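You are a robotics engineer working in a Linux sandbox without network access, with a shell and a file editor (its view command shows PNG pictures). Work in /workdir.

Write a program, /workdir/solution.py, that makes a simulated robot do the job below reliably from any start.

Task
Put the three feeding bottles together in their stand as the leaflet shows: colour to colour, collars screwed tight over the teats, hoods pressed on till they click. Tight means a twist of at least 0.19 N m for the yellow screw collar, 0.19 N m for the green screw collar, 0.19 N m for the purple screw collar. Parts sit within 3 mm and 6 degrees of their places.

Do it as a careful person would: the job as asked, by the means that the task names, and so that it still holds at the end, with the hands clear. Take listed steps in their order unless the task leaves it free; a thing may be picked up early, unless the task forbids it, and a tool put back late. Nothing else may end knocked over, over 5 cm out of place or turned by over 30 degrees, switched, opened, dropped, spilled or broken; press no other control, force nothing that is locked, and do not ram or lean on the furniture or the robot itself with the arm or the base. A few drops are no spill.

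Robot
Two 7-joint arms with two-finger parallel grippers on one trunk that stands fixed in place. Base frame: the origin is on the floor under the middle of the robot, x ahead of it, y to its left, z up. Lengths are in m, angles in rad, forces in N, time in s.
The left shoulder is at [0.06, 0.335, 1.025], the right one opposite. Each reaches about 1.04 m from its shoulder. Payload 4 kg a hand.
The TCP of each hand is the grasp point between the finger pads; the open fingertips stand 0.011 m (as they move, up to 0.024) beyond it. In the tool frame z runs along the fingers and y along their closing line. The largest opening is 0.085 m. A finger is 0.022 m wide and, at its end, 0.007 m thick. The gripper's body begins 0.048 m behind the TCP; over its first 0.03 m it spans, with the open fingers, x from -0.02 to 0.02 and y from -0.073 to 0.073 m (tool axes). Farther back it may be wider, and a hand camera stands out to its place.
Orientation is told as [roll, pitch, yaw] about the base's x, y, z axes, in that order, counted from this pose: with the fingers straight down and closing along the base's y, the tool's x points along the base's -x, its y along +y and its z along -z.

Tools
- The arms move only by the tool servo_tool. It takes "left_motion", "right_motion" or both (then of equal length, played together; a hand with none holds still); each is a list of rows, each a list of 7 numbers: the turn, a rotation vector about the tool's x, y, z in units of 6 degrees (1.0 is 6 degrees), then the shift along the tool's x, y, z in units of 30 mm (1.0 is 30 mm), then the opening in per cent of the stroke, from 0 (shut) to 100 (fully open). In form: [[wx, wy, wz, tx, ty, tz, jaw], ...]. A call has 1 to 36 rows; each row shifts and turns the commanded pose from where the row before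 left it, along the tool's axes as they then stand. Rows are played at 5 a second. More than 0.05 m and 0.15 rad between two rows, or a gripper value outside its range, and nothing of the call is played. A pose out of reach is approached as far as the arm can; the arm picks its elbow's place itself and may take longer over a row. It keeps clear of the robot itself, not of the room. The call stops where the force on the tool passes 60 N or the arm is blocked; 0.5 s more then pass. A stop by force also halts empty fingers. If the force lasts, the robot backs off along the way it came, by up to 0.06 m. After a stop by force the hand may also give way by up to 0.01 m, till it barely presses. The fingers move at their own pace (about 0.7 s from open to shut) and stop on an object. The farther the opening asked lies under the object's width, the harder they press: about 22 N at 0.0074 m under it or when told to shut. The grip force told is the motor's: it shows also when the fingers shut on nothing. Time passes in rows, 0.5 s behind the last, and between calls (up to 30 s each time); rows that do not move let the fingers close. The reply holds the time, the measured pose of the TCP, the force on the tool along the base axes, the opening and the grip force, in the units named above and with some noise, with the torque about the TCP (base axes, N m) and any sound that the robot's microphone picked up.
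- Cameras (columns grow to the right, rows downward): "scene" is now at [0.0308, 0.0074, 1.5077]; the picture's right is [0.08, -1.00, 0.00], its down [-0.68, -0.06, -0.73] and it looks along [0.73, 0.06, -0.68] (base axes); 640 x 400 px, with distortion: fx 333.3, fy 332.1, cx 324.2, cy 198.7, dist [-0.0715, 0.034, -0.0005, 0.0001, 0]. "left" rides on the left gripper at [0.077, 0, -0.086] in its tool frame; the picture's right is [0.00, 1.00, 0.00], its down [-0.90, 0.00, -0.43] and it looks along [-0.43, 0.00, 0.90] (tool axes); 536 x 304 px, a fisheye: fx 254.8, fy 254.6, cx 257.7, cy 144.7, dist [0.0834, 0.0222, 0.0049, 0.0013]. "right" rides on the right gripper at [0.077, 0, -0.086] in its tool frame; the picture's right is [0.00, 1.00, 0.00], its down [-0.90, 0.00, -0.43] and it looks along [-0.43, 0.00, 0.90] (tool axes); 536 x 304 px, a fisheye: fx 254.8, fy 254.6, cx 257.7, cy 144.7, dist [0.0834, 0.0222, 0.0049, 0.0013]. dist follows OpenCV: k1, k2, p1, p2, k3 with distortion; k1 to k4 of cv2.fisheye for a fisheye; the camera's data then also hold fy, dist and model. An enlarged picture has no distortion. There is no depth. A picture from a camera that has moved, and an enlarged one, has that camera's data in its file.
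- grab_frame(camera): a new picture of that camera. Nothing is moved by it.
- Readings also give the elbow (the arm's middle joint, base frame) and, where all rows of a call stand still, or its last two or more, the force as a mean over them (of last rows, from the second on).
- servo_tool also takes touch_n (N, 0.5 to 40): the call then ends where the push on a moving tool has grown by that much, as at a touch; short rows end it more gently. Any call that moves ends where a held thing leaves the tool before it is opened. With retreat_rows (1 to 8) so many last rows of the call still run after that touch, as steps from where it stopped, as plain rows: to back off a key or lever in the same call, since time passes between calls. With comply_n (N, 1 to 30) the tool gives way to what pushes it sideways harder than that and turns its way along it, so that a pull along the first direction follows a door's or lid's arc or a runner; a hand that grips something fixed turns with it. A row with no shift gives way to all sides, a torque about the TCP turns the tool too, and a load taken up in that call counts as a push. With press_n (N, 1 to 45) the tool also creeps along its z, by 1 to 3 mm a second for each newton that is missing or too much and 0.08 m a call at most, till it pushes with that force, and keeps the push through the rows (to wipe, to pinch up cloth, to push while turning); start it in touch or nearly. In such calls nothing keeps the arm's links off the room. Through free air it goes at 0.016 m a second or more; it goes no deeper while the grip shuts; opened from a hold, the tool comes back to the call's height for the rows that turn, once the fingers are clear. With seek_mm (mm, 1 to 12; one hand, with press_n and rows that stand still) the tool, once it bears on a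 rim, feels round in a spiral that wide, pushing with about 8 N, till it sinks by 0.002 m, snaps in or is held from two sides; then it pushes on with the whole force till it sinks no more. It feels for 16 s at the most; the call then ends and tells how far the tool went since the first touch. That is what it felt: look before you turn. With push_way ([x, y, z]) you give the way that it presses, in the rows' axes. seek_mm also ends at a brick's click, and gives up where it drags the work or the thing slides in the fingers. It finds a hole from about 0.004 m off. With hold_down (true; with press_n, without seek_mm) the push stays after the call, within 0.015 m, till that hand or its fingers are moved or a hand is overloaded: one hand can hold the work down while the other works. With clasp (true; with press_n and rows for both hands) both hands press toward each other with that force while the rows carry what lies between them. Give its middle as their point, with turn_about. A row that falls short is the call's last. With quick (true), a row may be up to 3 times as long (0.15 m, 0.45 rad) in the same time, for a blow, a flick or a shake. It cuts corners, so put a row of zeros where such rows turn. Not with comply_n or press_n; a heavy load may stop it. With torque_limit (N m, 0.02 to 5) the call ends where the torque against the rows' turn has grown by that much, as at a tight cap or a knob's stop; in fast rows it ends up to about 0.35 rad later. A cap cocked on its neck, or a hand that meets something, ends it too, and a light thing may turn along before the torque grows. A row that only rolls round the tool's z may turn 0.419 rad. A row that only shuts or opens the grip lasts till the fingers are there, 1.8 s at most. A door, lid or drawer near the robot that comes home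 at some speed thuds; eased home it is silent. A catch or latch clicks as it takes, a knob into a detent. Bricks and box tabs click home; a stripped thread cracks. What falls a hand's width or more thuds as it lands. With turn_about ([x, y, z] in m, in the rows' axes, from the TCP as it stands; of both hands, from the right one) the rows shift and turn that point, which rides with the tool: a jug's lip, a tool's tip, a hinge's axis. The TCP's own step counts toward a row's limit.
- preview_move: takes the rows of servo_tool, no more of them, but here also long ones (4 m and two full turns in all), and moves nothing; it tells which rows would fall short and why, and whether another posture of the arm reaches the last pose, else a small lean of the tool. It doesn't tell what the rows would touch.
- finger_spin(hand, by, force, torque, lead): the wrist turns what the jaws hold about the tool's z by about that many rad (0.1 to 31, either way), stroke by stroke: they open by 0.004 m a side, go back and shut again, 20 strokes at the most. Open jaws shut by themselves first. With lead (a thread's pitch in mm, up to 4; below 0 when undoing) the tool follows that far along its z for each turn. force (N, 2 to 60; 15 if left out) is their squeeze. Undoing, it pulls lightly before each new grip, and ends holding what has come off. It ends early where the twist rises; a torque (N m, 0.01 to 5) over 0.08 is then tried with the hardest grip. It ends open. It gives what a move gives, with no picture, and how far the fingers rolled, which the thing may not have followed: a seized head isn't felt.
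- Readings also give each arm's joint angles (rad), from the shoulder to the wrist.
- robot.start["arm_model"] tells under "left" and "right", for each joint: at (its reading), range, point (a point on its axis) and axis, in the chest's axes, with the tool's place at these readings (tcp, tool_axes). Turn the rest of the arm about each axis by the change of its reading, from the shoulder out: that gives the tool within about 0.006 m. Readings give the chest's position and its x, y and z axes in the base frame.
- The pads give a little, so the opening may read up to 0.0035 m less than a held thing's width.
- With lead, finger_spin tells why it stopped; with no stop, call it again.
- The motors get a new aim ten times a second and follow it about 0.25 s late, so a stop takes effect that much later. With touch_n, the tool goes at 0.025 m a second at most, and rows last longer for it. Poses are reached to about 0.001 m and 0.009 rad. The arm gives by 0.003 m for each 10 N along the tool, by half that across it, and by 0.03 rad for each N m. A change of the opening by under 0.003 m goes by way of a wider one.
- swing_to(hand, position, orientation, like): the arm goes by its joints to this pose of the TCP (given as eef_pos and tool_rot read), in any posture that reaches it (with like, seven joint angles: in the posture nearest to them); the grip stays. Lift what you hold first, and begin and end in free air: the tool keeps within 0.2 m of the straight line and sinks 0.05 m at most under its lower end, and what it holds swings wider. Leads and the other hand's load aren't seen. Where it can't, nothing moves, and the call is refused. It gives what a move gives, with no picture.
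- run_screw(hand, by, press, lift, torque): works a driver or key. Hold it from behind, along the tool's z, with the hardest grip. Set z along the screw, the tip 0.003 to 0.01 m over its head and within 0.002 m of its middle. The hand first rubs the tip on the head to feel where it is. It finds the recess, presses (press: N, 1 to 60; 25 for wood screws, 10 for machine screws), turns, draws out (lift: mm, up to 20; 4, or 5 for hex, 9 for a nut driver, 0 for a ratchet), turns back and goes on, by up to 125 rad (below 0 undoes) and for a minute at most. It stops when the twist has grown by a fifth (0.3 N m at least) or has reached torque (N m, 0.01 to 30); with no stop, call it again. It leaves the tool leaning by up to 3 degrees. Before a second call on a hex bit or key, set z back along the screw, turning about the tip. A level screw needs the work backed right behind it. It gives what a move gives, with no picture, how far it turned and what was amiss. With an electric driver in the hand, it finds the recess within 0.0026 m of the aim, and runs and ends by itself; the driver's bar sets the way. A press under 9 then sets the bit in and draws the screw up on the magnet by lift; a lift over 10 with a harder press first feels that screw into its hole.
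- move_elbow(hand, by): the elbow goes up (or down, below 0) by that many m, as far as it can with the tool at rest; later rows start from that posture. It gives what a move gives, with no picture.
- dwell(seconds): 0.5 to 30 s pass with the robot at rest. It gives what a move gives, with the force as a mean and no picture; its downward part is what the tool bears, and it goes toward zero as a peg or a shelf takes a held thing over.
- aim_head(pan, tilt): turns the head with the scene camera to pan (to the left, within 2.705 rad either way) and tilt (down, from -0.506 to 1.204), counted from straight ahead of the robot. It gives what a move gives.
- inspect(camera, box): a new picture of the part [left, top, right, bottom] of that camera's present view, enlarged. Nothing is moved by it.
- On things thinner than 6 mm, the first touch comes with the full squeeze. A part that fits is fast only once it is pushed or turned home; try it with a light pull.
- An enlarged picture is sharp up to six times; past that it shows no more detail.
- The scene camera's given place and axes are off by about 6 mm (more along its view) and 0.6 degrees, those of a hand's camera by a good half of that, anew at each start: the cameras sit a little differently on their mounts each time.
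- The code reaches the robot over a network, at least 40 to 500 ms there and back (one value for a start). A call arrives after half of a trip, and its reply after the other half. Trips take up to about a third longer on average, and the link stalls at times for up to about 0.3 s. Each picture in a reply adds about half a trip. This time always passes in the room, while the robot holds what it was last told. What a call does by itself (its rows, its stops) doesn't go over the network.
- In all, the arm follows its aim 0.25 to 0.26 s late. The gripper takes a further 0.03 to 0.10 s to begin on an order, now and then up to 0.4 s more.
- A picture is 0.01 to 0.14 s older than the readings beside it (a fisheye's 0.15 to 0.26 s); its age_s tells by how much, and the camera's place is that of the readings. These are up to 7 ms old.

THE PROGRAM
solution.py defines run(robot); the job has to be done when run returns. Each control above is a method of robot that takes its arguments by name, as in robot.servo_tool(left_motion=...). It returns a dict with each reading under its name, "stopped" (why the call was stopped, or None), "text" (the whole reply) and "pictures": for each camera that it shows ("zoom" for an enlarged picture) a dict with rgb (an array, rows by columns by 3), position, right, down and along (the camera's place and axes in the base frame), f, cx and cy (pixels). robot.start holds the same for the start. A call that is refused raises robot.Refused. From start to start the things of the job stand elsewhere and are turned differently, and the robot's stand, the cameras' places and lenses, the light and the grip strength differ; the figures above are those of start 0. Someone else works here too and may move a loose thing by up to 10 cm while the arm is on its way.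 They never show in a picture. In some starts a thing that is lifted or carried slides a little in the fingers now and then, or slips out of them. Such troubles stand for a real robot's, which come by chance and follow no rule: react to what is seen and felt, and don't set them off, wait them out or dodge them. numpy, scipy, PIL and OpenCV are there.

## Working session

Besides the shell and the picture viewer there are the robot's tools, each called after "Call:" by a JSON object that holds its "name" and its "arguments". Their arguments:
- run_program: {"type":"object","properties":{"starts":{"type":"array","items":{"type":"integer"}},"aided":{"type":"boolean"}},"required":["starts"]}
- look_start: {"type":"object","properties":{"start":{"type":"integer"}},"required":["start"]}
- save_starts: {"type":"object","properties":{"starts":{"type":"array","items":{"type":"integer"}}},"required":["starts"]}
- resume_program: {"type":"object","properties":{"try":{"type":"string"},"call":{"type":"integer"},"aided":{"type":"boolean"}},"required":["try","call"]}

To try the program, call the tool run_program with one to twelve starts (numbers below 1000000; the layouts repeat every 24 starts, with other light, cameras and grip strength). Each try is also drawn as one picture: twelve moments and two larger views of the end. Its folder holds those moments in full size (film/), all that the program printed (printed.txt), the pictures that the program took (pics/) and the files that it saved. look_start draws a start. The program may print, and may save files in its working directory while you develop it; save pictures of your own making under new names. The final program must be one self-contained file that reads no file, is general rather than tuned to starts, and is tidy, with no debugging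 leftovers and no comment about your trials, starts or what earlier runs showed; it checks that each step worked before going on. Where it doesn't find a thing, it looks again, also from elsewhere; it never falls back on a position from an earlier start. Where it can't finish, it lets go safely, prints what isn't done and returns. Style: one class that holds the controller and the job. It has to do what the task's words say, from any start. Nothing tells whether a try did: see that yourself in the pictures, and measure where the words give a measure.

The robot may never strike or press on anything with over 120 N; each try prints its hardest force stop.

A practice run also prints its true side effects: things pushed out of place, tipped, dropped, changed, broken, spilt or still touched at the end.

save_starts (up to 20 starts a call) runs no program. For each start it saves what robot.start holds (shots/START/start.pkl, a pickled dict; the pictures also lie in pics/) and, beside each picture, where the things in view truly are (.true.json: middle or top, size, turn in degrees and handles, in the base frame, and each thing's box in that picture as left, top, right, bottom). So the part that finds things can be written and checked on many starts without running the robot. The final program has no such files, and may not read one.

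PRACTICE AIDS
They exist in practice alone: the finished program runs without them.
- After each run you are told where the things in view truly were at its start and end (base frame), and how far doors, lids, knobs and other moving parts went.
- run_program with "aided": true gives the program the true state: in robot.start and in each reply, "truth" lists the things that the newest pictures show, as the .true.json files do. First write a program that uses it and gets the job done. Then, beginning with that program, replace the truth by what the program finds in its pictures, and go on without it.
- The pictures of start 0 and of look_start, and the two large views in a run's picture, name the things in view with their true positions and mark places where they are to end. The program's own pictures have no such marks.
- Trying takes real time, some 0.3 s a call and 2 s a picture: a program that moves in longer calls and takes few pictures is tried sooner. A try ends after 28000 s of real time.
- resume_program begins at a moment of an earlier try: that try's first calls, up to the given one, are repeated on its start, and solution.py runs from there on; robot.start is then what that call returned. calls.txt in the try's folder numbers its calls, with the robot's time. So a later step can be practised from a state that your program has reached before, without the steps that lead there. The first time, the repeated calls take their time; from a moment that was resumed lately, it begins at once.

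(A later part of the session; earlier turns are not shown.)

Call:
{"name": "run_program", "arguments": {"starts": [2,19,36,11,46,32,48,42,34,28,31,37], "aided": true}}

```text
start 2: the program ran to its end; ended at 1293 s after 566 calls; force stops 0; side effects: none; picture: runs/030_start2/film.png
truly, at the start (base frame, m): bottle stand middle [0.56, 0.09, 0.915], turned -90.0 degrees; yellow feeding bottle middle [0.489, 0.577, 0.954], turned -85.0 degrees; wide teat middle [0.497, 0.37, 0.926], turned -5.0 degrees; green feeding bottle middle [0.475, 0.101, 0.954], turned 93.0 degrees; wide teat middle [0.644, 0.229, 0.922], turned -106.0 degrees; purple feeding bottle middle [0.602, 0.468, 0.958], turned -70.0 degrees; wide teat middle [0.498, 0.303, 0.926], turned 171.0 degrees; yellow screw collar middle [0.54, -0.298, 0.914], turned -70.0 degrees; yellow bottle hood middle [0.625, -0.11, 0.927], turned 105.0 degrees; green screw collar middle [0.483, -0.111, 0.915], turned 0.0 degrees; green bottle hood middle [0.618, -0.205, 0.927], turned -90.0 degrees; purple screw collar middle [0.53, -0.204, 0.914], turned -90.0 degrees; purple bottle hood middle [0.618, -0.291, 0.927], turned -90.0 degrees; bottle tray middle [0.558, 0.382, 0.906], turned -90.0 degrees; collar tray middle [0.574, -0.205, 0.906], turned -90.0 degrees; clear feeding bottle middle [0.745, 0.31, 0.975], turned -90.0 degrees
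truly, at the end (base frame, m): bottle stand middle [0.542, 0.368, 0.915], turned -80.0 degrees; yellow feeding bottle middle [0.526, 0.454, 0.962], turned -112.0 degrees; wide teat middle [0.542, 0.366, 1.034], turned -26.0 degrees; green feeding bottle middle [0.542, 0.367, 0.962], turned 87.0 degrees; wide teat middle [0.556, 0.295, 1.036], turned 170.0 degrees; purple feeding bottle middle [0.557, 0.286, 0.965], turned -103.0 degrees; wide teat middle [0.526, 0.455, 1.034], turned -161.0 degrees; yellow screw collar middle [0.526, 0.454, 1.018], turned 22.0 degrees; yellow bottle hood middle [0.751, -0.101, 0.926], turned 177.0 degrees; green screw collar middle [0.483, -0.11, 0.917], turned 84.0 degrees; green bottle hood middle [0.552, -0.266, 0.924], turned 141.0 degrees; purple screw collar middle [0.556, 0.293, 1.021], turned -55.0 degrees; purple bottle hood middle [0.501, -0.284, 0.923], turned -92.0 degrees; bottle tray middle [0.542, 0.632, 0.906], turned -99.0 degrees
truly, parts that move: formula water dispenser amount dial turns from 0 (shut) to 110 (open) degrees: 0 at the start, 0 to 0 on the way, 0 at the end; formula water dispenser start button slides from 0 (shut) to 3 (open) mm: -0 at the start, -0 to -0 on the way, -0 at the end; probe thermometer power button slides from 0 (shut) to 2 (open) mm: -0 at the start, -0 to -0 on the way, -0 at the end; steam steriliser lid turns from 0 (shut) to 88 (open) degrees: -0 at the start, -0 to -0 on the way, -0 at the end; steam steriliser start button slides from 0 (shut) to 3 (open) mm: -0 at the start, -0 to -0 on the way, -0 at the end
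Trouble: a finger came down on something beside the yellow collar.
Trouble: the green collar does not go onto its place.
Trouble: the green collar is no longer where it was.
Trouble: a finger came down on something beside the green collar.
Trouble: a finger came down on something beside the green collar.
Trouble: a finger came down on something beside the green collar.
Trouble: a finger came down on something beside the green collar.
Trouble: a finger came down on something beside the green collar.
Trouble: a finger came down on something beside the green collar.
Trouble: a finger came down on something beside the green collar.
Trouble: a finger came down on something beside the green collar.
Trouble: a finger came down on something beside the green collar.
Trouble: the green collar does not go onto its place.
Trouble: the stand is nowhere to be seen.
Trouble: the stand is nowhere to be seen.
Trouble: the stand is nowhere to be seen.
Not done: green collar, yellow tightening, green tightening, purple tightening, yellow hood, green hood, purple hood.
clock 1293.4 troubles 16

start 19: the program ran to its end; ended at 1392 s after 579 calls; force stops 0; side effects: none; picture: runs/030_start19/film.png
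truly, at the start (base frame, m): bottle stand middle [0.66, 0.04, 0.915], turned -90.0 degrees; yellow feeding bottle middle [0.721, 0.343, 0.958], turned -110.0 degrees; wide teat middle [0.725, 0.235, 0.926], turned -30.0 degrees; green feeding bottle middle [0.616, 0.252, 0.958], turned 145.0 degrees; wide teat middle [0.646, 0.4, 0.926], turned 176.0 degrees; purple feeding bottle middle [0.721, 0.429, 0.958], turned -70.0 degrees; wide teat middle [0.564, 0.051, 0.922], turned 20.0 degrees; yellow screw collar middle [0.63, -0.329, 0.914], turned -88.0 degrees; yellow bottle hood middle [0.757, 0.022, 0.923], turned -158.0 degrees; green screw collar middle [0.632, -0.15, 0.914], turned 84.0 degrees; green bottle hood middle [0.715, -0.24, 0.927], turned -88.0 degrees; purple screw collar middle [0.632, -0.257, 0.914], turned 1.0 degrees; purple bottle hood middle [0.717, -0.163, 0.927], turned -162.0 degrees; collar tray middle [0.671, -0.242, 0.906], turned -88.0 degrees
truly, at the end (base frame, m): bottle stand middle [0.661, 0.04, 0.915], turned -90.0 degrees; yellow feeding bottle middle [0.661, 0.128, 0.962], turned -130.0 degrees; green feeding bottle middle [0.661, 0.04, 0.962], turned 97.0 degrees; wide teat middle [0.661, 0.129, 1.034], turned 151.0 degrees; purple feeding bottle middle [0.66, -0.048, 0.962], turned -161.0 degrees; wide teat middle [0.661, 0.04, 1.034], turned 24.0 degrees; yellow screw collar middle [0.661, 0.128, 1.014], turned -178.0 degrees; yellow bottle hood middle [0.661, 0.128, 1.04], turned 157.0 degrees; green screw collar middle [0.661, 0.04, 1.014], turned -71.0 degrees; green bottle hood middle [0.661, 0.04, 1.04], turned -15.0 degrees; purple screw collar middle [0.66, -0.048, 1.014], turned 161.0 degrees; purple bottle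 hood middle [0.66, -0.048, 1.04], turned 149.0 degrees
truly, parts that move: formula water dispenser amount dial turns from 0 (shut) to 110 (open) degrees: 0 at the start, 0 to 0 on the way, 0 at the end; probe thermometer power button slides from 0 (shut) to 2 (open) mm: -0 at the start, -0 to -0 on the way, -0 at the end; formula water dispenser start button slides from 0 (shut) to 3 (open) mm: -0 at the start, -0 to -0 on the way, -0 at the end
All three bottles are together: collars tight, hoods clicked on.
clock 1391.9 troubles 0

start 36: the program ran to its end; ended at 1367 s after 605 calls; force stops 0; side effects: none; picture: runs/030_start36/film.png
truly, at the start (base frame, m): bottle stand middle [0.659, 0.077, 0.915], turned -90.0 degrees; yellow feeding bottle middle [0.764, 0.22, 0.954], turned 173.0 degrees; wide teat middle [0.6, 0.34, 0.926], turned 143.0 degrees; green feeding bottle middle [0.7, 0.514, 0.958], turned -16.0 degrees; wide teat middle [0.589, 0.581, 0.922], turned -82.0 degrees; purple feeding bottle middle [0.689, 0.402, 0.958], turned 10.0 degrees; wide teat middle [0.561, 0.189, 0.922], turned 29.0 degrees; yellow screw collar middle [0.614, -0.288, 0.914], turned -90.0 degrees; yellow bottle hood middle [0.785, -0.243, 0.923], turned -83.0 degrees; green screw collar middle [0.614, -0.116, 0.914], turned -90.0 degrees; green bottle hood middle [0.702, -0.202, 0.927], turned -90.0 degrees; purple screw collar middle [0.54, 0.061, 0.91], turned 58.0 degrees; purple bottle hood middle [0.702, -0.288, 0.927], turned -90.0 degrees; bottle tray middle [0.66, 0.417, 0.906], turned -98.0 degrees
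truly, at the end (base frame, m): bottle stand middle [0.66, 0.077, 0.915], turned -90.0 degrees; yellow feeding bottle middle [0.659, 0.165, 0.962], turned 166.0 degrees; wide teat middle [0.659, 0.166, 1.034], turned 97.0 degrees; green feeding bottle middle [0.659, 0.077, 0.962], turned -107.0 degrees; wide teat middle [0.66, -0.01, 1.034], turned -178.0 degrees; purple feeding bottle middle [0.66, -0.01, 0.962], turned -57.0 degrees; wide teat middle [0.659, 0.077, 1.034], turned 40.0 degrees; yellow screw collar middle [0.659, 0.165, 1.014], turned 174.0 degrees; yellow bottle hood middle [0.659, 0.165, 1.04], turned -40.0 degrees; green screw collar middle [0.659, 0.077, 1.014], turned 82.0 degrees; green bottle hood middle [0.659, 0.077, 1.04], turned -47.0 degrees; purple screw collar middle [0.66, -0.01, 1.014], turned -110.0 degrees; purple bottle hood middle [0.66, -0.01, 1.04], turned -96.0 degrees
truly, parts that move: formula water dispenser amount dial turns from 0 (shut) to 110 (open) degrees: 0 at the start, 0 to 0 on the way, 0 at the end; probe thermometer power button slides from 0 (shut) to 2 (open) mm: -0 at the start, -0 to -0 on the way, -0 at the end
Trouble: the teat slipped out of the fingers.
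All three bottles are together: collars tight, hoods clicked on.
clock 1367.3 troubles 1

start 11: the program ran to its end; ended at 1289 s after 578 calls; force stops 0; side effects: none; picture: runs/030_start11/film.png
truly, at the start (base frame, m): bottle stand middle [0.63, -0.02, 0.915], turned -124.0 degrees; yellow feeding bottle middle [0.652, 0.282, 0.958], turned -110.0 degrees; wide teat middle [0.544, 0.279, 0.926], turned -7.0 degrees; green feeding bottle middle [0.632, 0.192, 0.958], turned -177.0 degrees; wide teat middle [0.735, 0.406, 0.922], turned 0.0 degrees; purple feeding bottle middle [0.647, 0.383, 0.958], turned 136.0 degrees; wide teat middle [0.562, 0.196, 0.926], turned -90.0 degrees; yellow screw collar middle [0.564, -0.388, 0.914], turned -90.0 degrees; yellow bottle hood middle [0.665, -0.226, 0.927], turned 108.0 degrees; green screw collar middle [0.564, -0.216, 0.914], turned -90.0 degrees; green bottle hood middle [0.652, -0.302, 0.927], turned -90.0 degrees; purple screw collar middle [0.554, -0.303, 0.914], turned -163.0 degrees; purple bottle hood middle [0.733, -0.377, 0.923], turned -114.0 degrees; collar tray middle [0.608, -0.302, 0.906], turned -90.0 degrees; bottle tray middle [0.608, 0.282, 0.906], turned -90.0 degrees; clear feeding bottle middle [0.795, 0.21, 0.975], turned -90.0 degrees
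truly, at the end (base frame, m): bottle stand middle [0.63, -0.02, 0.915], turned -124.0 degrees; yellow feeding bottle middle [0.678, 0.052, 0.962], turned -69.0 degrees; green feeding bottle middle [0.629, -0.02, 0.962], turned -146.0 degrees; purple feeding bottle middle [0.581, -0.093, 0.962], turned 61.0 degrees; wide teat middle [0.629, -0.02, 1.034], turned -96.0 degrees; yellow screw collar middle [0.678, 0.052, 1.014], turned 164.0 degrees; yellow bottle hood middle [0.678, 0.052, 1.04], turned 80.0 degrees; green screw collar middle [0.629, -0.02, 1.014], turned 89.0 degrees; green bottle hood middle [0.629, -0.02, 1.04], turned -64.0 degrees; purple screw collar middle [0.581, -0.093, 1.014], turned 37.0 degrees; purple bottle hood middle [0.581, -0.093, 1.04], turned -65.0 degrees; bottle leaflet middle [0.672, 0.661, 1.033], turned -85.0 degrees
truly, parts that move: formula water dispenser amount dial turns from 0 (shut) to 110 (open) degrees: 0 at the start, 0 to 0 on the way, 0 at the end; probe thermometer power button slides from 0 (shut) to 2 (open) mm: -0 at the start, -0 to -0 on the way, -0 at the end; formula water dispenser start button slides from 0 (shut) to 3 (open) mm: -0 at the start, -0 to -0 on the way, -0 at the end
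All three bottles are together: collars tight, hoods clicked on.
clock 1288.6 troubles 0

start 46: the program ran to its end; ended at 1496 s after 651 calls; force stops 0; side effects: none; picture: runs/030_start46/film.png
truly, at the start (base frame, m): bottle stand middle [0.61, 0.14, 0.915], turned -90.0 degrees; yellow feeding bottle middle [0.642, 0.441, 0.958], turned -113.0 degrees; wide teat middle [0.557, 0.531, 0.926], turned -93.0 degrees; green feeding bottle middle [0.637, 0.355, 0.958], turned -93.0 degrees; wide teat middle [0.52, 0.245, 0.922], turned 79.0 degrees; purple feeding bottle middle [0.647, 0.527, 0.958], turned -73.0 degrees; wide teat middle [0.521, 0.176, 0.922], turned -77.0 degrees; yellow screw collar middle [0.575, -0.176, 0.914], turned 35.0 degrees; yellow bottle hood middle [0.71, 0.235, 0.923], turned -76.0 degrees; green screw collar middle [0.599, -0.05, 0.914], turned -180.0 degrees; green bottle hood middle [0.663, -0.145, 0.927], turned -92.0 degrees; purple screw collar middle [0.705, 0.072, 0.91], turned -72.0 degrees; purple bottle hood middle [0.661, -0.231, 0.927], turned -92.0 degrees; bottle tray middle [0.598, 0.443, 0.906], turned -93.0 degrees; probe thermometer middle [0.786, 0.147, 0.908], turned -84.0 degrees; clear feeding bottle middle [0.795, 0.36, 0.975], turned -90.0 degrees
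truly, at the end (base frame, m): bottle stand middle [0.61, 0.14, 0.915], turned -90.0 degrees; yellow feeding bottle middle [0.61, 0.228, 0.962], turned -178.0 degrees; wide teat middle [0.609, 0.228, 1.034], turned -124.0 degrees; green feeding bottle middle [0.61, 0.14, 0.962], turned -127.0 degrees; wide teat middle [0.611, 0.051, 1.034], turned 103.0 degrees; purple feeding bottle middle [0.611, 0.051, 0.962], turned -149.0 degrees; wide teat middle [0.611, 0.14, 1.034], turned -130.0 degrees; yellow screw collar middle [0.61, 0.228, 1.014], turned -131.0 degrees; yellow bottle hood middle [0.61, 0.228, 1.04], turned -58.0 degrees; green screw collar middle [0.61, 0.14, 1.014], turned 40.0 degrees; green bottle hood middle [0.822, -0.001, 0.927], turned 151.0 degrees; purple screw collar middle [0.611, 0.051, 1.014], turned 97.0 degrees; purple bottle hood middle [0.611, 0.051, 1.04], turned -66.0 degrees
truly, parts that move: formula water dispenser amount dial turns from 0 (shut) to 110 (open) degrees: 0 at the start, 0 to 0 on the way, 0 at the end; formula water dispenser start button slides from 0 (shut) to 3 (open) mm: -0 at the start, -0 to -0 on the way, -0 at the end; probe thermometer power button slides from 0 (shut) to 2 (open) mm: -0 at the start, -0 to -0 on the way, -0 at the end
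Trouble: the teat slipped out of the fingers.
Trouble: the left hand did not get where it was sent.
Trouble: the green hood slipped out of the fingers.
Trouble: a finger came down on something beside the green hood.
Trouble: a finger came down on something beside the green hood.
Trouble: a finger came down on something beside the green hood.
Trouble: a finger came down on something beside the green hood.
Trouble: a finger came down on something beside the green hood.
Trouble: a finger came down on something beside the green hood.
Trouble: a finger came down on something beside the green hood.
Not done: green hood.
clock 1495.9 troubles 17

start 32: the program ran to its end; ended at 1234 s after 578 calls; force stops 0; side effects: none; picture: runs/030_start32/film.png
truly, at the start (base frame, m): bottle stand middle [0.523, 0.028, 0.915], turned -89.0 degrees; yellow feeding bottle middle [0.684, 0.381, 0.954], turned 83.0 degrees; wide teat middle [0.48, 0.548, 0.922], turned 33.0 degrees; green feeding bottle middle [0.604, 0.311, 0.958], turned -107.0 degrees; wide teat middle [0.506, 0.399, 0.926], turned -139.0 degrees; purple feeding bottle middle [0.602, 0.418, 0.958], turned -70.0 degrees; wide teat middle [0.529, 0.273, 0.926], turned 8.0 degrees; yellow screw collar middle [0.53, -0.344, 0.914], turned 81.0 degrees; yellow bottle hood middle [0.637, 0.015, 0.923], turned -40.0 degrees; green screw collar middle [0.514, -0.166, 0.914], turned -90.0 degrees; green bottle hood middle [0.591, -0.242, 0.927], turned -105.0 degrees; purple screw collar middle [0.514, -0.252, 0.914], turned -90.0 degrees; purple bottle hood middle [0.602, -0.338, 0.927], turned -90.0 degrees; collar tray middle [0.558, -0.252, 0.906], turned -90.0 degrees; bottle tray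 middle [0.558, 0.332, 0.906], turned -90.0 degrees
truly, at the end (base frame, m): bottle stand middle [0.524, 0.028, 0.915], turned -89.0 degrees; yellow feeding bottle middle [0.522, 0.116, 0.962], turned 42.0 degrees; wide teat middle [0.525, -0.062, 1.034], turned -34.0 degrees; green feeding bottle middle [0.523, 0.028, 0.962], turned -128.0 degrees; wide teat middle [0.523, 0.028, 1.034], turned 180.0 degrees; purple feeding bottle middle [0.525, -0.061, 0.962], turned -160.0 degrees; yellow screw collar middle [0.522, 0.116, 1.014], turned -30.0 degrees; yellow bottle hood middle [0.522, 0.116, 1.04], turned -27.0 degrees; green screw collar middle [0.523, 0.028, 1.014], turned 104.0 degrees; green bottle hood middle [0.523, 0.028, 1.04], turned -97.0 degrees; purple screw collar middle [0.525, -0.061, 1.014], turned 86.0 degrees; purple bottle hood middle [0.525, -0.061, 1.04], turned -20.0 degrees; bottle leaflet middle [0.642, 0.716, 1.033], turned -95.0 degrees
truly, parts that move: formula water dispenser amount dial turns from 0 (shut) to 110 (open) degrees: 0 at the start, 0 to 0 on the way, 0 at the end; formula water dispenser start button slides from 0 (shut) to 3 (open) mm: -0 at the start, -0 to -0 on the way, -0 at the end; probe thermometer power button slides from 0 (shut) to 2 (open) mm: -0 at the start, -0 to -0 on the way, -0 at the end; soda maker gas button slides from 0 (shut) to 6 (open) mm: -0 at the start, -0 to -0 on the way, -0 at the end
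All three bottles are together: collars tight, hoods clicked on.
clock 1233.5 troubles 0

start 48: the program ran to its end; ended at 1206 s after 569 calls; force stops 0; side effects: none; picture: runs/030_start48/film.png
truly, at the start (base frame, m): bottle stand middle [0.61, 0.04, 0.915], turned -90.0 degrees; yellow feeding bottle middle [0.734, 0.355, 0.954], turned 73.0 degrees; wide teat middle [0.544, 0.412, 0.926], turned 15.0 degrees; green feeding bottle middle [0.64, 0.251, 0.958], turned -92.0 degrees; wide teat middle [0.543, 0.327, 0.926], turned 164.0 degrees; purple feeding bottle middle [0.624, 0.418, 0.958], turned -93.0 degrees; wide teat middle [0.522, 0.136, 0.922], turned -69.0 degrees; yellow screw collar middle [0.575, -0.336, 0.914], turned -89.0 degrees; yellow bottle hood middle [0.705, 0.151, 0.923], turned 87.0 degrees; green screw collar middle [0.715, 0.017, 0.91], turned -174.0 degrees; green bottle hood middle [0.663, -0.148, 0.927], turned -167.0 degrees; purple screw collar middle [0.581, -0.211, 0.914], turned 169.0 degrees; purple bottle hood middle [0.663, -0.335, 0.927], turned -89.0 degrees; collar tray middle [0.618, -0.249, 0.906], turned -89.0 degrees; bottle tray middle [0.599, 0.338, 0.906], turned -92.0 degrees
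truly, at the end (base frame, m): bottle stand middle [0.611, 0.04, 0.915], turned -90.0 degrees; yellow feeding bottle middle [0.611, 0.128, 0.962], turned 31.0 degrees; wide teat middle [0.612, 0.128, 1.034], turned -54.0 degrees; green feeding bottle middle [0.611, 0.039, 0.962], turned -142.0 degrees; wide teat middle [0.611, 0.039, 1.034], turned 167.0 degrees; purple feeding bottle middle [0.61, -0.048, 0.962], turned 173.0 degrees; yellow screw collar middle [0.611, 0.128, 1.014], turned 174.0 degrees; yellow bottle hood middle [0.611, 0.128, 1.04], turned 53.0 degrees; green screw collar middle [0.611, 0.039, 1.014], turned 19.0 degrees; green bottle hood middle [0.611, 0.039, 1.04], turned -149.0 degrees; purple screw collar middle [0.61, -0.048, 1.014], turned 8.0 degrees; purple bottle hood middle [0.61, -0.048, 1.04], turned -22.0 degrees; bottle leaflet middle [0.673, 0.714, 1.033], turned -98.0 degrees
truly, parts that move: formula water dispenser amount dial turns from 0 (shut) to 110 (open) degrees: 0 at the start, 0 to 0 on the way, 0 at the end; formula water dispenser start button slides from 0 (shut) to 3 (open) mm: -0 at the start, -0 to -0 on the way, -0 at the end; probe thermometer power button slides from 0 (shut) to 2 (open) mm: -0 at the start, -0 to -0 on the way, -0 at the end
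All three bottles are together: collars tight, hoods clicked on.
clock 1205.6 troubles 0

start 42: the program ran to its end; ended at 1059 s after 504 calls; force stops 0; side effects: none; picture: runs/030_start42/film.png
truly, at the start (base frame, m): bottle stand middle [0.558, 0.196, 0.915], turned -93.0 degrees; yellow feeding bottle middle [0.602, 0.485, 0.958], turned -111.0 degrees; wide teat middle [0.479, 0.713, 0.922], turned -81.0 degrees; green feeding bottle middle [0.459, 0.192, 0.954], turned -87.0 degrees; wide teat middle [0.653, 0.231, 0.922], turned -63.0 degrees; purple feeding bottle middle [0.604, 0.571, 0.958], turned -71.0 degrees; wide teat middle [0.665, 0.157, 0.922], turned 48.0 degrees; yellow screw collar middle [0.543, -0.197, 0.914], turned -157.0 degrees; yellow bottle hood middle [0.602, -0.016, 0.927], turned -90.0 degrees; green screw collar middle [0.504, -0.009, 0.914], turned -8.0 degrees; green bottle hood middle [0.602, -0.102, 0.927], turned -90.0 degrees; purple screw collar middle [0.514, -0.102, 0.914], turned -90.0 degrees; purple bottle hood middle [0.684, 0.053, 0.923], turned -1.0 degrees; collar tray middle [0.558, -0.102, 0.906], turned -90.0 degrees; bottle tray middle [0.558, 0.485, 0.906], turned -91.0 degrees; squeezed orange peel middle [0.735, -0.05, 0.913], turned -90.0 degrees
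truly, at the end (base frame, m): bottle stand middle [0.558, 0.196, 0.915], turned -93.0 degrees; yellow feeding bottle middle [0.563, 0.283, 0.962], turned -92.0 degrees; wide teat middle [0.562, 0.283, 1.034], turned -110.0 degrees; green feeding bottle middle [0.559, 0.195, 0.962], turned -113.0 degrees; wide teat middle [0.559, 0.194, 1.034], turned -139.0 degrees; purple feeding bottle middle [0.553, 0.107, 0.962], turned -149.0 degrees; wide teat middle [0.553, 0.107, 1.034], turned 72.0 degrees; yellow screw collar middle [0.563, 0.283, 1.018], turned -96.0 degrees; yellow bottle hood middle [0.603, -0.016, 0.927], turned -90.0 degrees; green screw collar middle [0.505, -0.009, 0.914], turned -8.0 degrees; green bottle hood middle [0.602, -0.102, 0.927], turned -90.0 degrees; purple screw collar middle [0.553, 0.107, 1.018], turned -81.0 degrees; purple bottle hood middle [0.684, 0.053, 0.923], turned -1.0 degrees; bottle tray middle [0.558, 0.485, 0.906], turned -91.0 degrees
truly, parts that move: formula water dispenser amount dial turns from 0 (shut) to 110 (open) degrees: 0 at the start, 0 to 0 on the way, 0 at the end; probe thermometer power button slides from 0 (shut) to 2 (open) mm: -0 at the start, -0 to -0 on the way, -0 at the end; formula water dispenser start button slides from 0 (shut) to 3 (open) mm: -0 at the start, -0 to -0 on the way, -0 at the end
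Trouble: a finger came down on something beside the green collar.
Trouble: a finger came down on something beside the green collar.
Trouble: a finger came down on something beside the green collar.
Trouble: a finger came down on something beside the green collar.
Trouble: a finger came down on something beside the green collar.
Trouble: a finger came down on something beside the green collar.
Trouble: a finger came down on something beside the green collar.
Trouble: a finger came down on something beside the green collar.
Trouble: a finger came down on something beside the green collar.
Trouble: a finger came down on something beside the green collar.
Trouble: a finger came down on something beside the green collar.
Trouble: a finger came down on something beside the green collar.
Trouble: a finger came down on something beside the green collar.
Trouble: a finger came down on something beside the green collar.
Trouble: a finger came down on something beside the green collar.
Trouble: a finger came down on something beside the green collar.
Not done: green collar, yellow tightening, green tightening, purple tightening, yellow hood, green hood, purple hood.
clock 1058.8 troubles 16

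start 34: the program ran to its end; ended at 1214 s after 560 calls; force stops 0; side effects: none; picture: runs/030_start34/film.png
truly, at the start (base frame, m): bottle stand middle [0.61, 0.09, 0.915], turned -90.0 degrees; yellow feeding bottle middle [0.659, 0.375, 0.958], turned -108.0 degrees; wide teat middle [0.566, 0.457, 0.926], turned -88.0 degrees; green feeding bottle middle [0.663, 0.289, 0.958], turned -88.0 degrees; wide teat middle [0.554, 0.646, 0.922], turned -61.0 degrees; purple feeding bottle middle [0.656, 0.461, 0.958], turned -68.0 degrees; wide teat middle [0.551, 0.366, 0.926], turned 11.0 degrees; yellow screw collar middle [0.551, -0.293, 0.914], turned -89.0 degrees; yellow bottle hood middle [0.709, -0.018, 0.923], turned 120.0 degrees; green screw collar middle [0.522, 0.002, 0.91], turned -180.0 degrees; green bottle hood middle [0.638, -0.206, 0.927], turned -89.0 degrees; purple screw collar middle [0.532, -0.121, 0.914], turned -18.0 degrees; purple bottle hood middle [0.732, -0.294, 0.923], turned -50.0 degrees; collar tray middle [0.594, -0.207, 0.906], turned -89.0 degrees
truly, at the end (base frame, m): bottle stand middle [0.61, 0.09, 0.915], turned -90.0 degrees; yellow feeding bottle middle [0.61, 0.178, 0.962], turned -178.0 degrees; wide teat middle [0.611, 0.177, 1.034], turned -117.0 degrees; green feeding bottle middle [0.611, 0.089, 0.962], turned -147.0 degrees; wide teat middle [0.61, 0.001, 1.034], turned -126.0 degrees; purple feeding bottle middle [0.61, 0.001, 0.962], turned -162.0 degrees; wide teat middle [0.611, 0.089, 1.034], turned -15.0 degrees; yellow screw collar middle [0.61, 0.178, 1.014], turned -175.0 degrees; yellow bottle hood middle [0.61, 0.178, 1.04], turned 97.0 degrees; green screw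 collar middle [0.611, 0.089, 1.014], turned -77.0 degrees; green bottle hood middle [0.611, 0.089, 1.04], turned -54.0 degrees; purple screw collar middle [0.61, 0.001, 1.014], turned 169.0 degrees; purple bottle hood middle [0.61, 0.001, 1.04], turned -2.0 degrees
truly, parts that move: formula water dispenser amount dial turns from 0 (shut) to 110 (open) degrees: 0 at the start, 0 to 0 on the way, 0 at the end; formula water dispenser start button slides from 0 (shut) to 3 (open) mm: -0 at the start, -0 to -0 on the way, -0 at the end; probe thermometer power button slides from 0 (shut) to 2 (open) mm: -0 at the start, -0 to -0 on the way, -0 at the end; steam steriliser start button slides from 0 (shut) to 3 (open) mm: -0 at the start, -0 to -0 on the way, -0 at the end
All three bottles are together: collars tight, hoods clicked on.
clock 1213.5 troubles 0

start 28: the program ran to its end; ended at 1217 s after 567 calls; force stops 0; side effects: none; picture: runs/030_start28/film.png
truly, at the start (base frame, m): bottle stand middle [0.66, 0.04, 0.915], turned -90.0 degrees; yellow feeding bottle middle [0.763, 0.01, 0.954], turned -174.0 degrees; wide teat middle [0.69, 0.256, 0.926], turned 38.0 degrees; green feeding bottle middle [0.546, -0.012, 0.954], turned 28.0 degrees; wide teat middle [0.763, 0.135, 0.922], turned -101.0 degrees; purple feeding bottle middle [0.626, 0.359, 0.958], turned -103.0 degrees; wide teat middle [0.572, 0.114, 0.922], turned -75.0 degrees; yellow screw collar middle [0.61, -0.331, 0.914], turned -88.0 degrees; yellow bottle hood middle [0.776, -0.107, 0.923], turned 67.0 degrees; green screw collar middle [0.604, -0.159, 0.914], turned -88.0 degrees; green bottle hood middle [0.695, -0.242, 0.927], turned -88.0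 degrees; purple screw collar middle [0.607, -0.245, 0.914], turned -88.0 degrees; purple bottle hood middle [0.698, -0.328, 0.927], turned -88.0 degrees; collar tray middle [0.651, -0.244, 0.906], turned -88.0 degrees
truly, at the end (base frame, m): bottle stand middle [0.66, 0.04, 0.915], turned -90.0 degrees; yellow feeding bottle middle [0.659, 0.128, 0.962], turned -167.0 degrees; green feeding bottle middle [0.66, 0.041, 0.962], turned 17.0 degrees; purple feeding bottle middle [0.66, -0.049, 0.962], turned -149.0 degrees; wide teat middle [0.66, 0.04, 1.034], turned -88.0 degrees; yellow screw collar middle [0.659, 0.128, 1.014], turned 113.0 degrees; yellow bottle hood middle [0.659, 0.128, 1.04], turned 117.0 degrees; green screw collar middle [0.66, 0.041, 1.014], turned 74.0 degrees; green bottle hood middle [0.66, 0.041, 1.04], turned -34.0 degrees; purple screw collar middle [0.66, -0.049, 1.014], turned 80.0 degrees; purple bottle hood middle [0.66, -0.049, 1.04], turned -4.0 degrees
truly, parts that move: formula water dispenser amount dial turns from 0 (shut) to 110 (open) degrees: 0 at the start, 0 to 0 on the way, 0 at the end; probe thermometer power button slides from 0 (shut) to 2 (open) mm: -0 at the start, -0 to -0 on the way, -0 at the end; formula water dispenser start button slides from 0 (shut) to 3 (open) mm: -0 at the start, -0 to -0 on the way, -0 at the end
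All three bottles are together: collars tight, hoods clicked on.
clock 1216.8 troubles 0

start 31: the program ran to its end; ended at 1242 s after 579 calls; force stops 0; side effects: none; picture: runs/030_start31/film.png
truly, at the start (base frame, m): bottle stand middle [0.61, 0.04, 0.915], turned -90.0 degrees; yellow feeding bottle middle [0.652, 0.332, 0.958], turned -110.0 degrees; wide teat middle [0.543, 0.531, 0.922], turned 95.0 degrees; green feeding bottle middle [0.627, 0.236, 0.958], turned -4.0 degrees; wide teat middle [0.712, 0.102, 0.922], turned -169.0 degrees; purple feeding bottle middle [0.652, 0.418, 0.958], turned -70.0 degrees; wide teat middle [0.518, 0.141, 0.922], turned 156.0 degrees; yellow screw collar middle [0.555, -0.336, 0.914], turned -91.0 degrees; yellow bottle hood middle [0.506, 0.002, 0.923], turned -172.0 degrees; green screw collar middle [0.558, -0.164, 0.914], turned -91.0 degrees; green bottle hood middle [0.712, -0.026, 0.923], turned -8.0 degrees; purple screw collar middle [0.557, -0.25, 0.914], turned -91.0 degrees; purple bottle hood middle [0.64, -0.297, 0.927], turned 8.0 degrees; collar tray middle [0.601, -0.25, 0.906], turned -91.0 degrees; bottle tray middle [0.608, 0.332, 0.906], turned -90.0 degrees; squeezed orange peel middle [0.785, -0.2, 0.913], turned -90.0 degrees
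truly, at the end (base frame, m): bottle stand middle [0.61, 0.039, 0.915], turned -90.0 degrees; yellow feeding bottle middle [0.61, 0.128, 0.962], turned -161.0 degrees; wide teat middle [0.61, 0.038, 1.034], turned 5.0 degrees; green feeding bottle middle [0.61, 0.039, 0.962], turned -33.0 degrees; wide teat middle [0.609, 0.128, 1.034], turned -143.0 degrees; purple feeding bottle middle [0.61, -0.048, 0.962], turned -163.0 degrees; wide teat middle [0.61, -0.048, 1.034], turned 147.0 degrees; yellow screw collar middle [0.61, 0.128, 1.014], turned -174.0 degrees; yellow bottle hood middle [0.61, 0.128, 1.04], turned -157.0 degrees; green screw collar middle [0.61, 0.039, 1.014], turned 106.0 degrees; green bottle hood middle [0.61, 0.039, 1.04], turned -19.0 degrees; purple screw collar middle [0.61, -0.048, 1.014], turned 90.0 degrees; purple bottle hood middle [0.61, -0.048, 1.042], turned 72.0 degrees; bottle leaflet middle [0.717, 0.725, 1.033], turned -92.0 degrees
truly, parts that move: formula water dispenser amount dial turns from 0 (shut) to 110 (open) degrees: 0 at the start, 0 to 0 on the way, 0 at the end; formula water dispenser start button slides from 0 (shut) to 3 (open) mm: -0 at the start, -0 to -0 on the way, -0 at the end; probe thermometer power button slides from 0 (shut) to 2 (open) mm: -0 at the start, -0 to -0 on the way, -0 at the end; steam steriliser start button slides from 0 (shut) to 3 (open) mm: -0 at the start, -0 to -0 on the way, -0 at the end
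Trouble: the teat slipped out of the fingers.
All three bottles are together: collars tight, hoods clicked on.
clock 1242.0 troubles 1

start 37: the program ran to its end; ended at 1397 s after 596 calls; force stops 0; side effects: none; picture: runs/030_start37/film.png
truly, at the start (base frame, m): bottle stand middle [0.66, 0.14, 0.915], turned -90.0 degrees; yellow feeding bottle middle [0.781, 0.522, 0.954], turned -92.0 degrees; wide teat middle [0.706, 0.416, 0.926], turned 143.0 degrees; green feeding bottle middle [0.702, 0.346, 0.958], turned -90.0 degrees; wide teat middle [0.593, 0.337, 0.926], turned -33.0 degrees; purple feeding bottle middle [0.646, 0.506, 0.958], turned 48.0 degrees; wide teat middle [0.748, 0.263, 0.922], turned 165.0 degrees; yellow screw collar middle [0.781, -0.186, 0.91], turned 93.0 degrees; yellow bottle hood middle [0.658, -0.057, 0.927], turned 71.0 degrees; green screw collar middle [0.564, 0.074, 0.91], turned -170.0 degrees; green bottle hood middle [0.702, -0.152, 0.927], turned -90.0 degrees; purple screw collar middle [0.617, -0.225, 0.914], turned -67.0 degrees; purple bottle hood middle [0.702, -0.238, 0.927], turned -90.0 degrees; orange half middle [0.78, -0.462, 0.922], turned -90.0 degrees; fruit plate middle [0.78, -0.425, 0.908], turned -90.0 degrees; orange half middle [0.78, -0.388, 0.922], turned -90.0 degrees
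truly, at the end (base frame, m): bottle stand middle [0.661, 0.141, 0.915], turned -90.0 degrees; yellow feeding bottle middle [0.66, 0.229, 0.962], turned -137.0 degrees; wide teat middle [0.661, 0.142, 1.034], turned 120.0 degrees; green feeding bottle middle [0.661, 0.142, 0.962], turned -148.0 degrees; wide teat middle [0.661, 0.054, 1.034], turned -79.0 degrees; purple feeding bottle middle [0.66, 0.054, 0.962], turned -22.0 degrees; wide teat middle [0.66, 0.228, 1.034], turned 171.0 degrees; yellow screw collar middle [0.66, 0.229, 1.014], turned -31.0 degrees; yellow bottle hood middle [0.66, 0.229, 1.04], turned 94.0 degrees; green screw collar middle [0.661, 0.142, 1.014], turned -50.0 degrees; green bottle hood middle [0.661, 0.142, 1.04], turned -90.0 degrees; purple screw collar middle [0.66, 0.054, 1.014], turned 133.0 degrees; purple bottle hood middle [0.66, 0.054, 1.04], turned -95.0 degrees
truly, parts that move: formula water dispenser amount dial turns from 0 (shut) to 110 (open) degrees: 0 at the start, 0 to 0 on the way, 0 at the end; probe thermometer power button slides from 0 (shut) to 2 (open) mm: -0 at the start, -0 to -0 on the way, -0 at the end
All three bottles are together: collars tight, hoods clicked on.
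clock 1396.6 troubles 0
```

```bash
cd /workdir; grep -n "PRINT\|NOTE PICK green collar" runs/030_start42/log.txt | cut -c1-170 | head -24; grep -B7 -m2 "PRINT" runs/030_start42/log.txt | cut -c1-260
```

```text
503:NOTE PICK green collar left cost 0.0 pick [ 0.5033 -0.0091  0.926  -0.66    0.    ] put [ 0.559   0.1948  1.0295 -0.6229  0.    ]
510:PRINT Trouble: a finger came down on something beside the green collar.
521:NOTE PICK green collar left cost 0.2 pick [ 0.5043 -0.009   0.926   0.5629  0.    ] put [ 0.5589  0.1945  1.0295 -0.6236  0.    ]
528:PRINT Trouble: a finger came down on something beside the green collar.
539:NOTE PICK green collar left cost 12.8 pick [ 0.5038 -0.0052  0.9278 -1.5314  0.2094] put [ 0.5561  0.1967  1.0313 -0.6233  0.2094]
546:PRINT Trouble: a finger came down on something beside the green collar.
557:NOTE PICK green collar left cost 19.3 pick [ 0.5042 -0.0091  0.926   0.5626  0.    ] put [ 0.5588  0.1946  1.0295 -0.6235  0.    ]
564:PRINT Trouble: a finger came down on something beside the green collar.
575:NOTE PICK green collar left cost 25.9 pick [ 0.5038 -0.0089  0.926  -0.4848  0.    ] put [ 0.5589  0.1945  1.0295 -0.6236  0.    ]
582:PRINT Trouble: a finger came down on something beside the green collar.
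593:NOTE PICK green collar left cost 34.5 pick [ 0.5036 -0.0052  0.9278 -1.5317  0.2094] put [ 0.556   0.1966  1.0313 -0.6235  0.2094]
600:PRINT Trouble: a finger came down on something beside the green collar.
611:NOTE PICK green collar left cost 41.1 pick [ 0.5045 -0.0091  0.926   0.563   0.    ] put [ 0.5588  0.1946  1.0295 -0.6234  0.    ]
618:PRINT Trouble: a finger came down on something beside the green collar.
629:NOTE PICK green collar left cost 47.7 pick [ 0.5039 -0.0091  0.926  -0.485   0.    ] put [ 0.5588  0.1946  1.0295 -0.6234  0.    ]
636:PRINT Trouble: a finger came down on something beside the green collar.
647:NOTE PICK green collar left cost 56.4 pick [ 0.5039 -0.0055  0.9278 -1.5317  0.2094] put [ 0.5558  0.1965  1.0313 -0.6238  0.2094]
654:PRINT Trouble: a finger came down on something beside the green collar.
665:NOTE PICK green collar left cost 62.8 pick [ 0.5042 -0.0091  0.926   0.5625  0.    ] put [ 0.559   0.1944  1.0295 -0.6237  0.    ]
672:PRINT Trouble: a finger came down on something beside the green collar.
683:NOTE PICK green collar left cost 69.5 pick [ 0.5038 -0.0091  0.926  -0.4849  0.    ] put [ 0.5592  0.1946  1.0295 -0.6233  0.    ]
690:PRINT Trouble: a finger came down on something beside the green collar.
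701:NOTE PICK green collar left cost 78.1 pick [ 0.5037 -0.0053  0.9278 -1.5317  0.2094] put [ 0.5565  0.1965  1.0313 -0.6233  0.2094]
708:PRINT Trouble: a finger came down on something beside the green collar.
NOTE PICK green collar left cost 0.0 pick [ 0.5033 -0.0091  0.926  -0.66    0.    ] put [ 0.559   0.1948  1.0295 -0.6229  0.    ]
#332 [647.8|922] servo l n=1 [0.5063, -0.0106, 1.12] h-37.9 l-0.3 r0.0 F [0.2, -0.8, 0.2] T [-0.01, -0.01, -0.03] o 0.0678 g 0.0 q [0.44, 0.72, -0.64, 0.67, 0.42, 1.84, -0.18]   
#333 [655.3|925] servo l n=12 [0.5057, -0.0093, 0.9577] h-37.8 l0.3 r-0.3 F [-0.1, -1.1, 0.1] T [-0.01, -0.01, 0.01] o 0.0678 g 0.2 q [0.32, 0.75, -0.68, 1.19, 0.46, 1.34, -0.3] {'touch_n': 4}  
#334 inspect {'camera': 'left', 'box': [182, 93, 338, 249]}
NOTE LOCATE green collar moved [0.5 0.1 0.4] tilt 0.0 level True score 0.50 | ERR [-0.1  0.1  0.9] tilt 0
#335 [657.7|930] servo l n=4 [0.5035, -0.0091, 0.9352] h-37.8 l0.3 r-0.3 F [-0.6, -0.2, -0.2] T [0.01, 0.0, -0.01] o 0.0678 g 0.0 q [0.32, 0.77, -0.66, 1.24, 0.47, 1.28, -0.32] {'touch_n': 4}  
#336 [658.9|931] servo l n=2 [0.5032, -0.0087, 0.9283] h-37.8 l0.4 r-0.4 F [-0.4, 0.3, 3.6] T [0.13, -0.01, 0.01] o 0.0682 g 0.0 q [0.32, 0.77, -0.66, 1.25, 0.47, 1.26, -0.32] {'touch_n': 4}  
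PRINT Trouble: a finger came down on something beside the green collar.
--
NOTE PICK green collar left cost 0.2 pick [ 0.5043 -0.009   0.926   0.5629  0.    ] put [ 0.5589  0.1945  1.0295 -0.6236  0.    ]
#343 [674.5|952] servo l n=1 [0.5043, -0.0089, 1.1206] h32.2 l0.1 r0.3 F [0.0, 0.1, -0.3] T [0.0, 0.01, 0.03] o 0.068 g 0.1 q [0.5, 0.67, -0.43, 0.71, 0.27, 1.8, -1.34]   
#344 [682.1|956] servo l n=12 [0.5042, -0.0081, 0.9561] h32.2 l0.2 r-0.2 F [-0.2, -1.0, 0.3] T [0.0, -0.01, -0.01] o 0.068 g 0.1 q [0.43, 0.7, -0.43, 1.19, 0.29, 1.31, -1.41] {'touch_n': 4}  
#345 inspect {'camera': 'left', 'box': [180, 91, 338, 249]}
NOTE LOCATE green collar moved [-0.1  0.0  0.4] tilt 0.0 level True score 0.55 | ERR [-0.9  0.1  1. ] tilt 0
#346 [684.4|958] servo l n=3 [0.505, -0.0078, 0.937] h32.2 l0.2 r-0.2 F [0.4, 0.0, 0.3] T [0.04, -0.01, 0.0] o 0.068 g 0.1 q [0.43, 0.72, -0.43, 1.23, 0.3, 1.26, -1.42] {'touch_n': 4}  
#347 [685.6|960] servo l n=3 [0.5037, -0.0095, 0.9282] h32.1 l0.4 r-0.3 F [0.6, 0.7, 3.7] T [0.14, -0.01, 0.0] o 0.0684 g 0.7 q [0.44, 0.73, -0.42, 1.24, 0.3, 1.24, -1.42] {'touch_n': 4}  
PRINT Trouble: a finger came down on something beside the green collar.
```

```bash
cd /workdir; grep -n "PRINT\|NOTE PICK .* collar" runs/030_start2/log.txt | cut -c1-170 | head -44; cat dev/L.py
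```

```text
402:NOTE PICK yellow collar right cost 1.3 pick [ 0.5385 -0.3002  0.929   0.5994  0.4189] put [0.5577 0.1765 1.0325 0.7991 0.4189]
409:PRINT Trouble: a finger came down on something beside the yellow collar.
420:NOTE PICK yellow collar right cost 1.3 pick [ 0.5389 -0.2968  0.929  -0.6226  0.4189] put [0.5579 0.1763 1.0325 0.7986 0.4189]
459:NOTE PICK purple collar right cost 0.2 pick [ 0.5279 -0.2057  0.9281  0.2696  0.2094] put [ 0.5589 -0.0011  1.0316  0.5898  0.2094]
498:NOTE PICK green collar left cost 0.1 pick [ 0.4831 -0.1098  0.9273 -0.8104  0.1047] put [ 0.5592  0.0896  1.0308 -0.6319  0.1047]
515:PRINT Trouble: the green collar does not go onto its place.
534:PRINT Trouble: the green collar is no longer where it was.
590:NOTE PICK green collar right cost 0.6 pick [ 0.4731 -0.2061  0.93   -0.4006  0.3142] put [0.5585 0.0858 1.0322 0.701  0.3142]
597:PRINT Trouble: a finger came down on something beside the green collar.
609:NOTE PICK green collar left cost 1.4 pick [ 0.4782 -0.2052  0.9302 -1.6133  0.3142] put [ 0.5583  0.0909  1.0322 -0.8065  0.3142]
615:PRINT Trouble: a finger came down on something beside the green collar.
627:NOTE PICK green collar right cost 12.3 pick [ 0.4754 -0.2108  0.93    0.4664  0.2094] put [0.5594 0.0846 1.0316 1.0497 0.2094]
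633:PRINT Trouble: a finger came down on something beside the green collar.
645:NOTE PICK green collar left cost 19.9 pick [ 0.4782 -0.2052  0.931  -1.6132  0.3142] put [ 0.5585  0.0912  1.0322 -0.8059  0.3142]
651:PRINT Trouble: a finger came down on something beside the green collar.
663:NOTE PICK green collar right cost 26.7 pick [ 0.4754 -0.2072  0.931  -0.4046  0.3142] put [0.5585 0.086  1.0322 0.7013 0.3142]
670:PRINT Trouble: a finger came down on something beside the green collar.
682:NOTE PICK green collar left cost 36.4 pick [ 0.4789 -0.2055  0.9308 -1.6126  0.3142] put [ 0.5581  0.0912  1.0322 -0.8063  0.3142]
688:PRINT Trouble: a finger came down on something beside the green collar.
700:NOTE PICK green collar right cost 42.4 pick [ 0.4761 -0.2098  0.9302  0.4681  0.2094] put [0.5593 0.0847 1.0316 1.0499 0.2094]
707:PRINT Trouble: a finger came down on something beside the green collar.
719:NOTE PICK green collar left cost 51.0 pick [ 0.4761 -0.2062  0.9313 -0.5646  0.3142] put [ 0.5583  0.0907  1.0322 -0.8068  0.3142]
725:PRINT Trouble: a finger came down on something beside the green collar.
736:NOTE PICK green collar left cost 57.5 pick [ 0.4789 -0.2048  0.9299 -1.612   0.3142] put [ 0.5583  0.0908  1.0322 -0.8068  0.3142]
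742:PRINT Trouble: a finger came down on something beside the green collar.
754:NOTE PICK green collar right cost 64.1 pick [ 0.4762 -0.21    0.9305  0.4678  0.2094] put [0.5589 0.0843 1.0316 1.0497 0.2094]
772:PRINT Trouble: the green collar does not go onto its place.
810:PRINT Trouble: the stand is nowhere to be seen.
839:PRINT Trouble: the stand is nowhere to be seen.
868:PRINT Trouble: the stand is nowhere to be seen.
870:PRINT Not done: green collar, yellow tightening, green tightening, purple tightening, yellow hood, green hood, purple hood.
871:PRINT clock 1293.4 troubles 16
import sys,re,glob
"""L.py run [from to] : compact log"""
run=sys.argv[1]; a,b=(int(sys.argv[2]),int(sys.argv[3])) if len(sys.argv)>3 else (0,10**9); opts=sys.argv[4] if len(sys.argv)>4 else ''
n=0
for l in open(f'/workdir/runs/{run}/log.txt'):
    m=re.match(r'#(\d+)',l); n=int(m[1]) if m else n
    if not a<=n<=b: continue
    if 'q' not in opts: l=re.sub(r' q \[[^\]]*\]','',l)
    if 't' not in opts: l=re.sub(r' T \[[^\]]*\]','',l)
    if 'f' not in opts: l=re.sub(r' F \[[^\]]*\]','',l)
    l=l.replace(', ',' ').replace('servo ','').replace("'",''); l=re.sub(r'(?<![0-9])0\.','.',l); l=re.sub(r'\|\d+\]',']',l); l=re.sub(r' +',' ',l)
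    print(l.rstrip()[:260])
```

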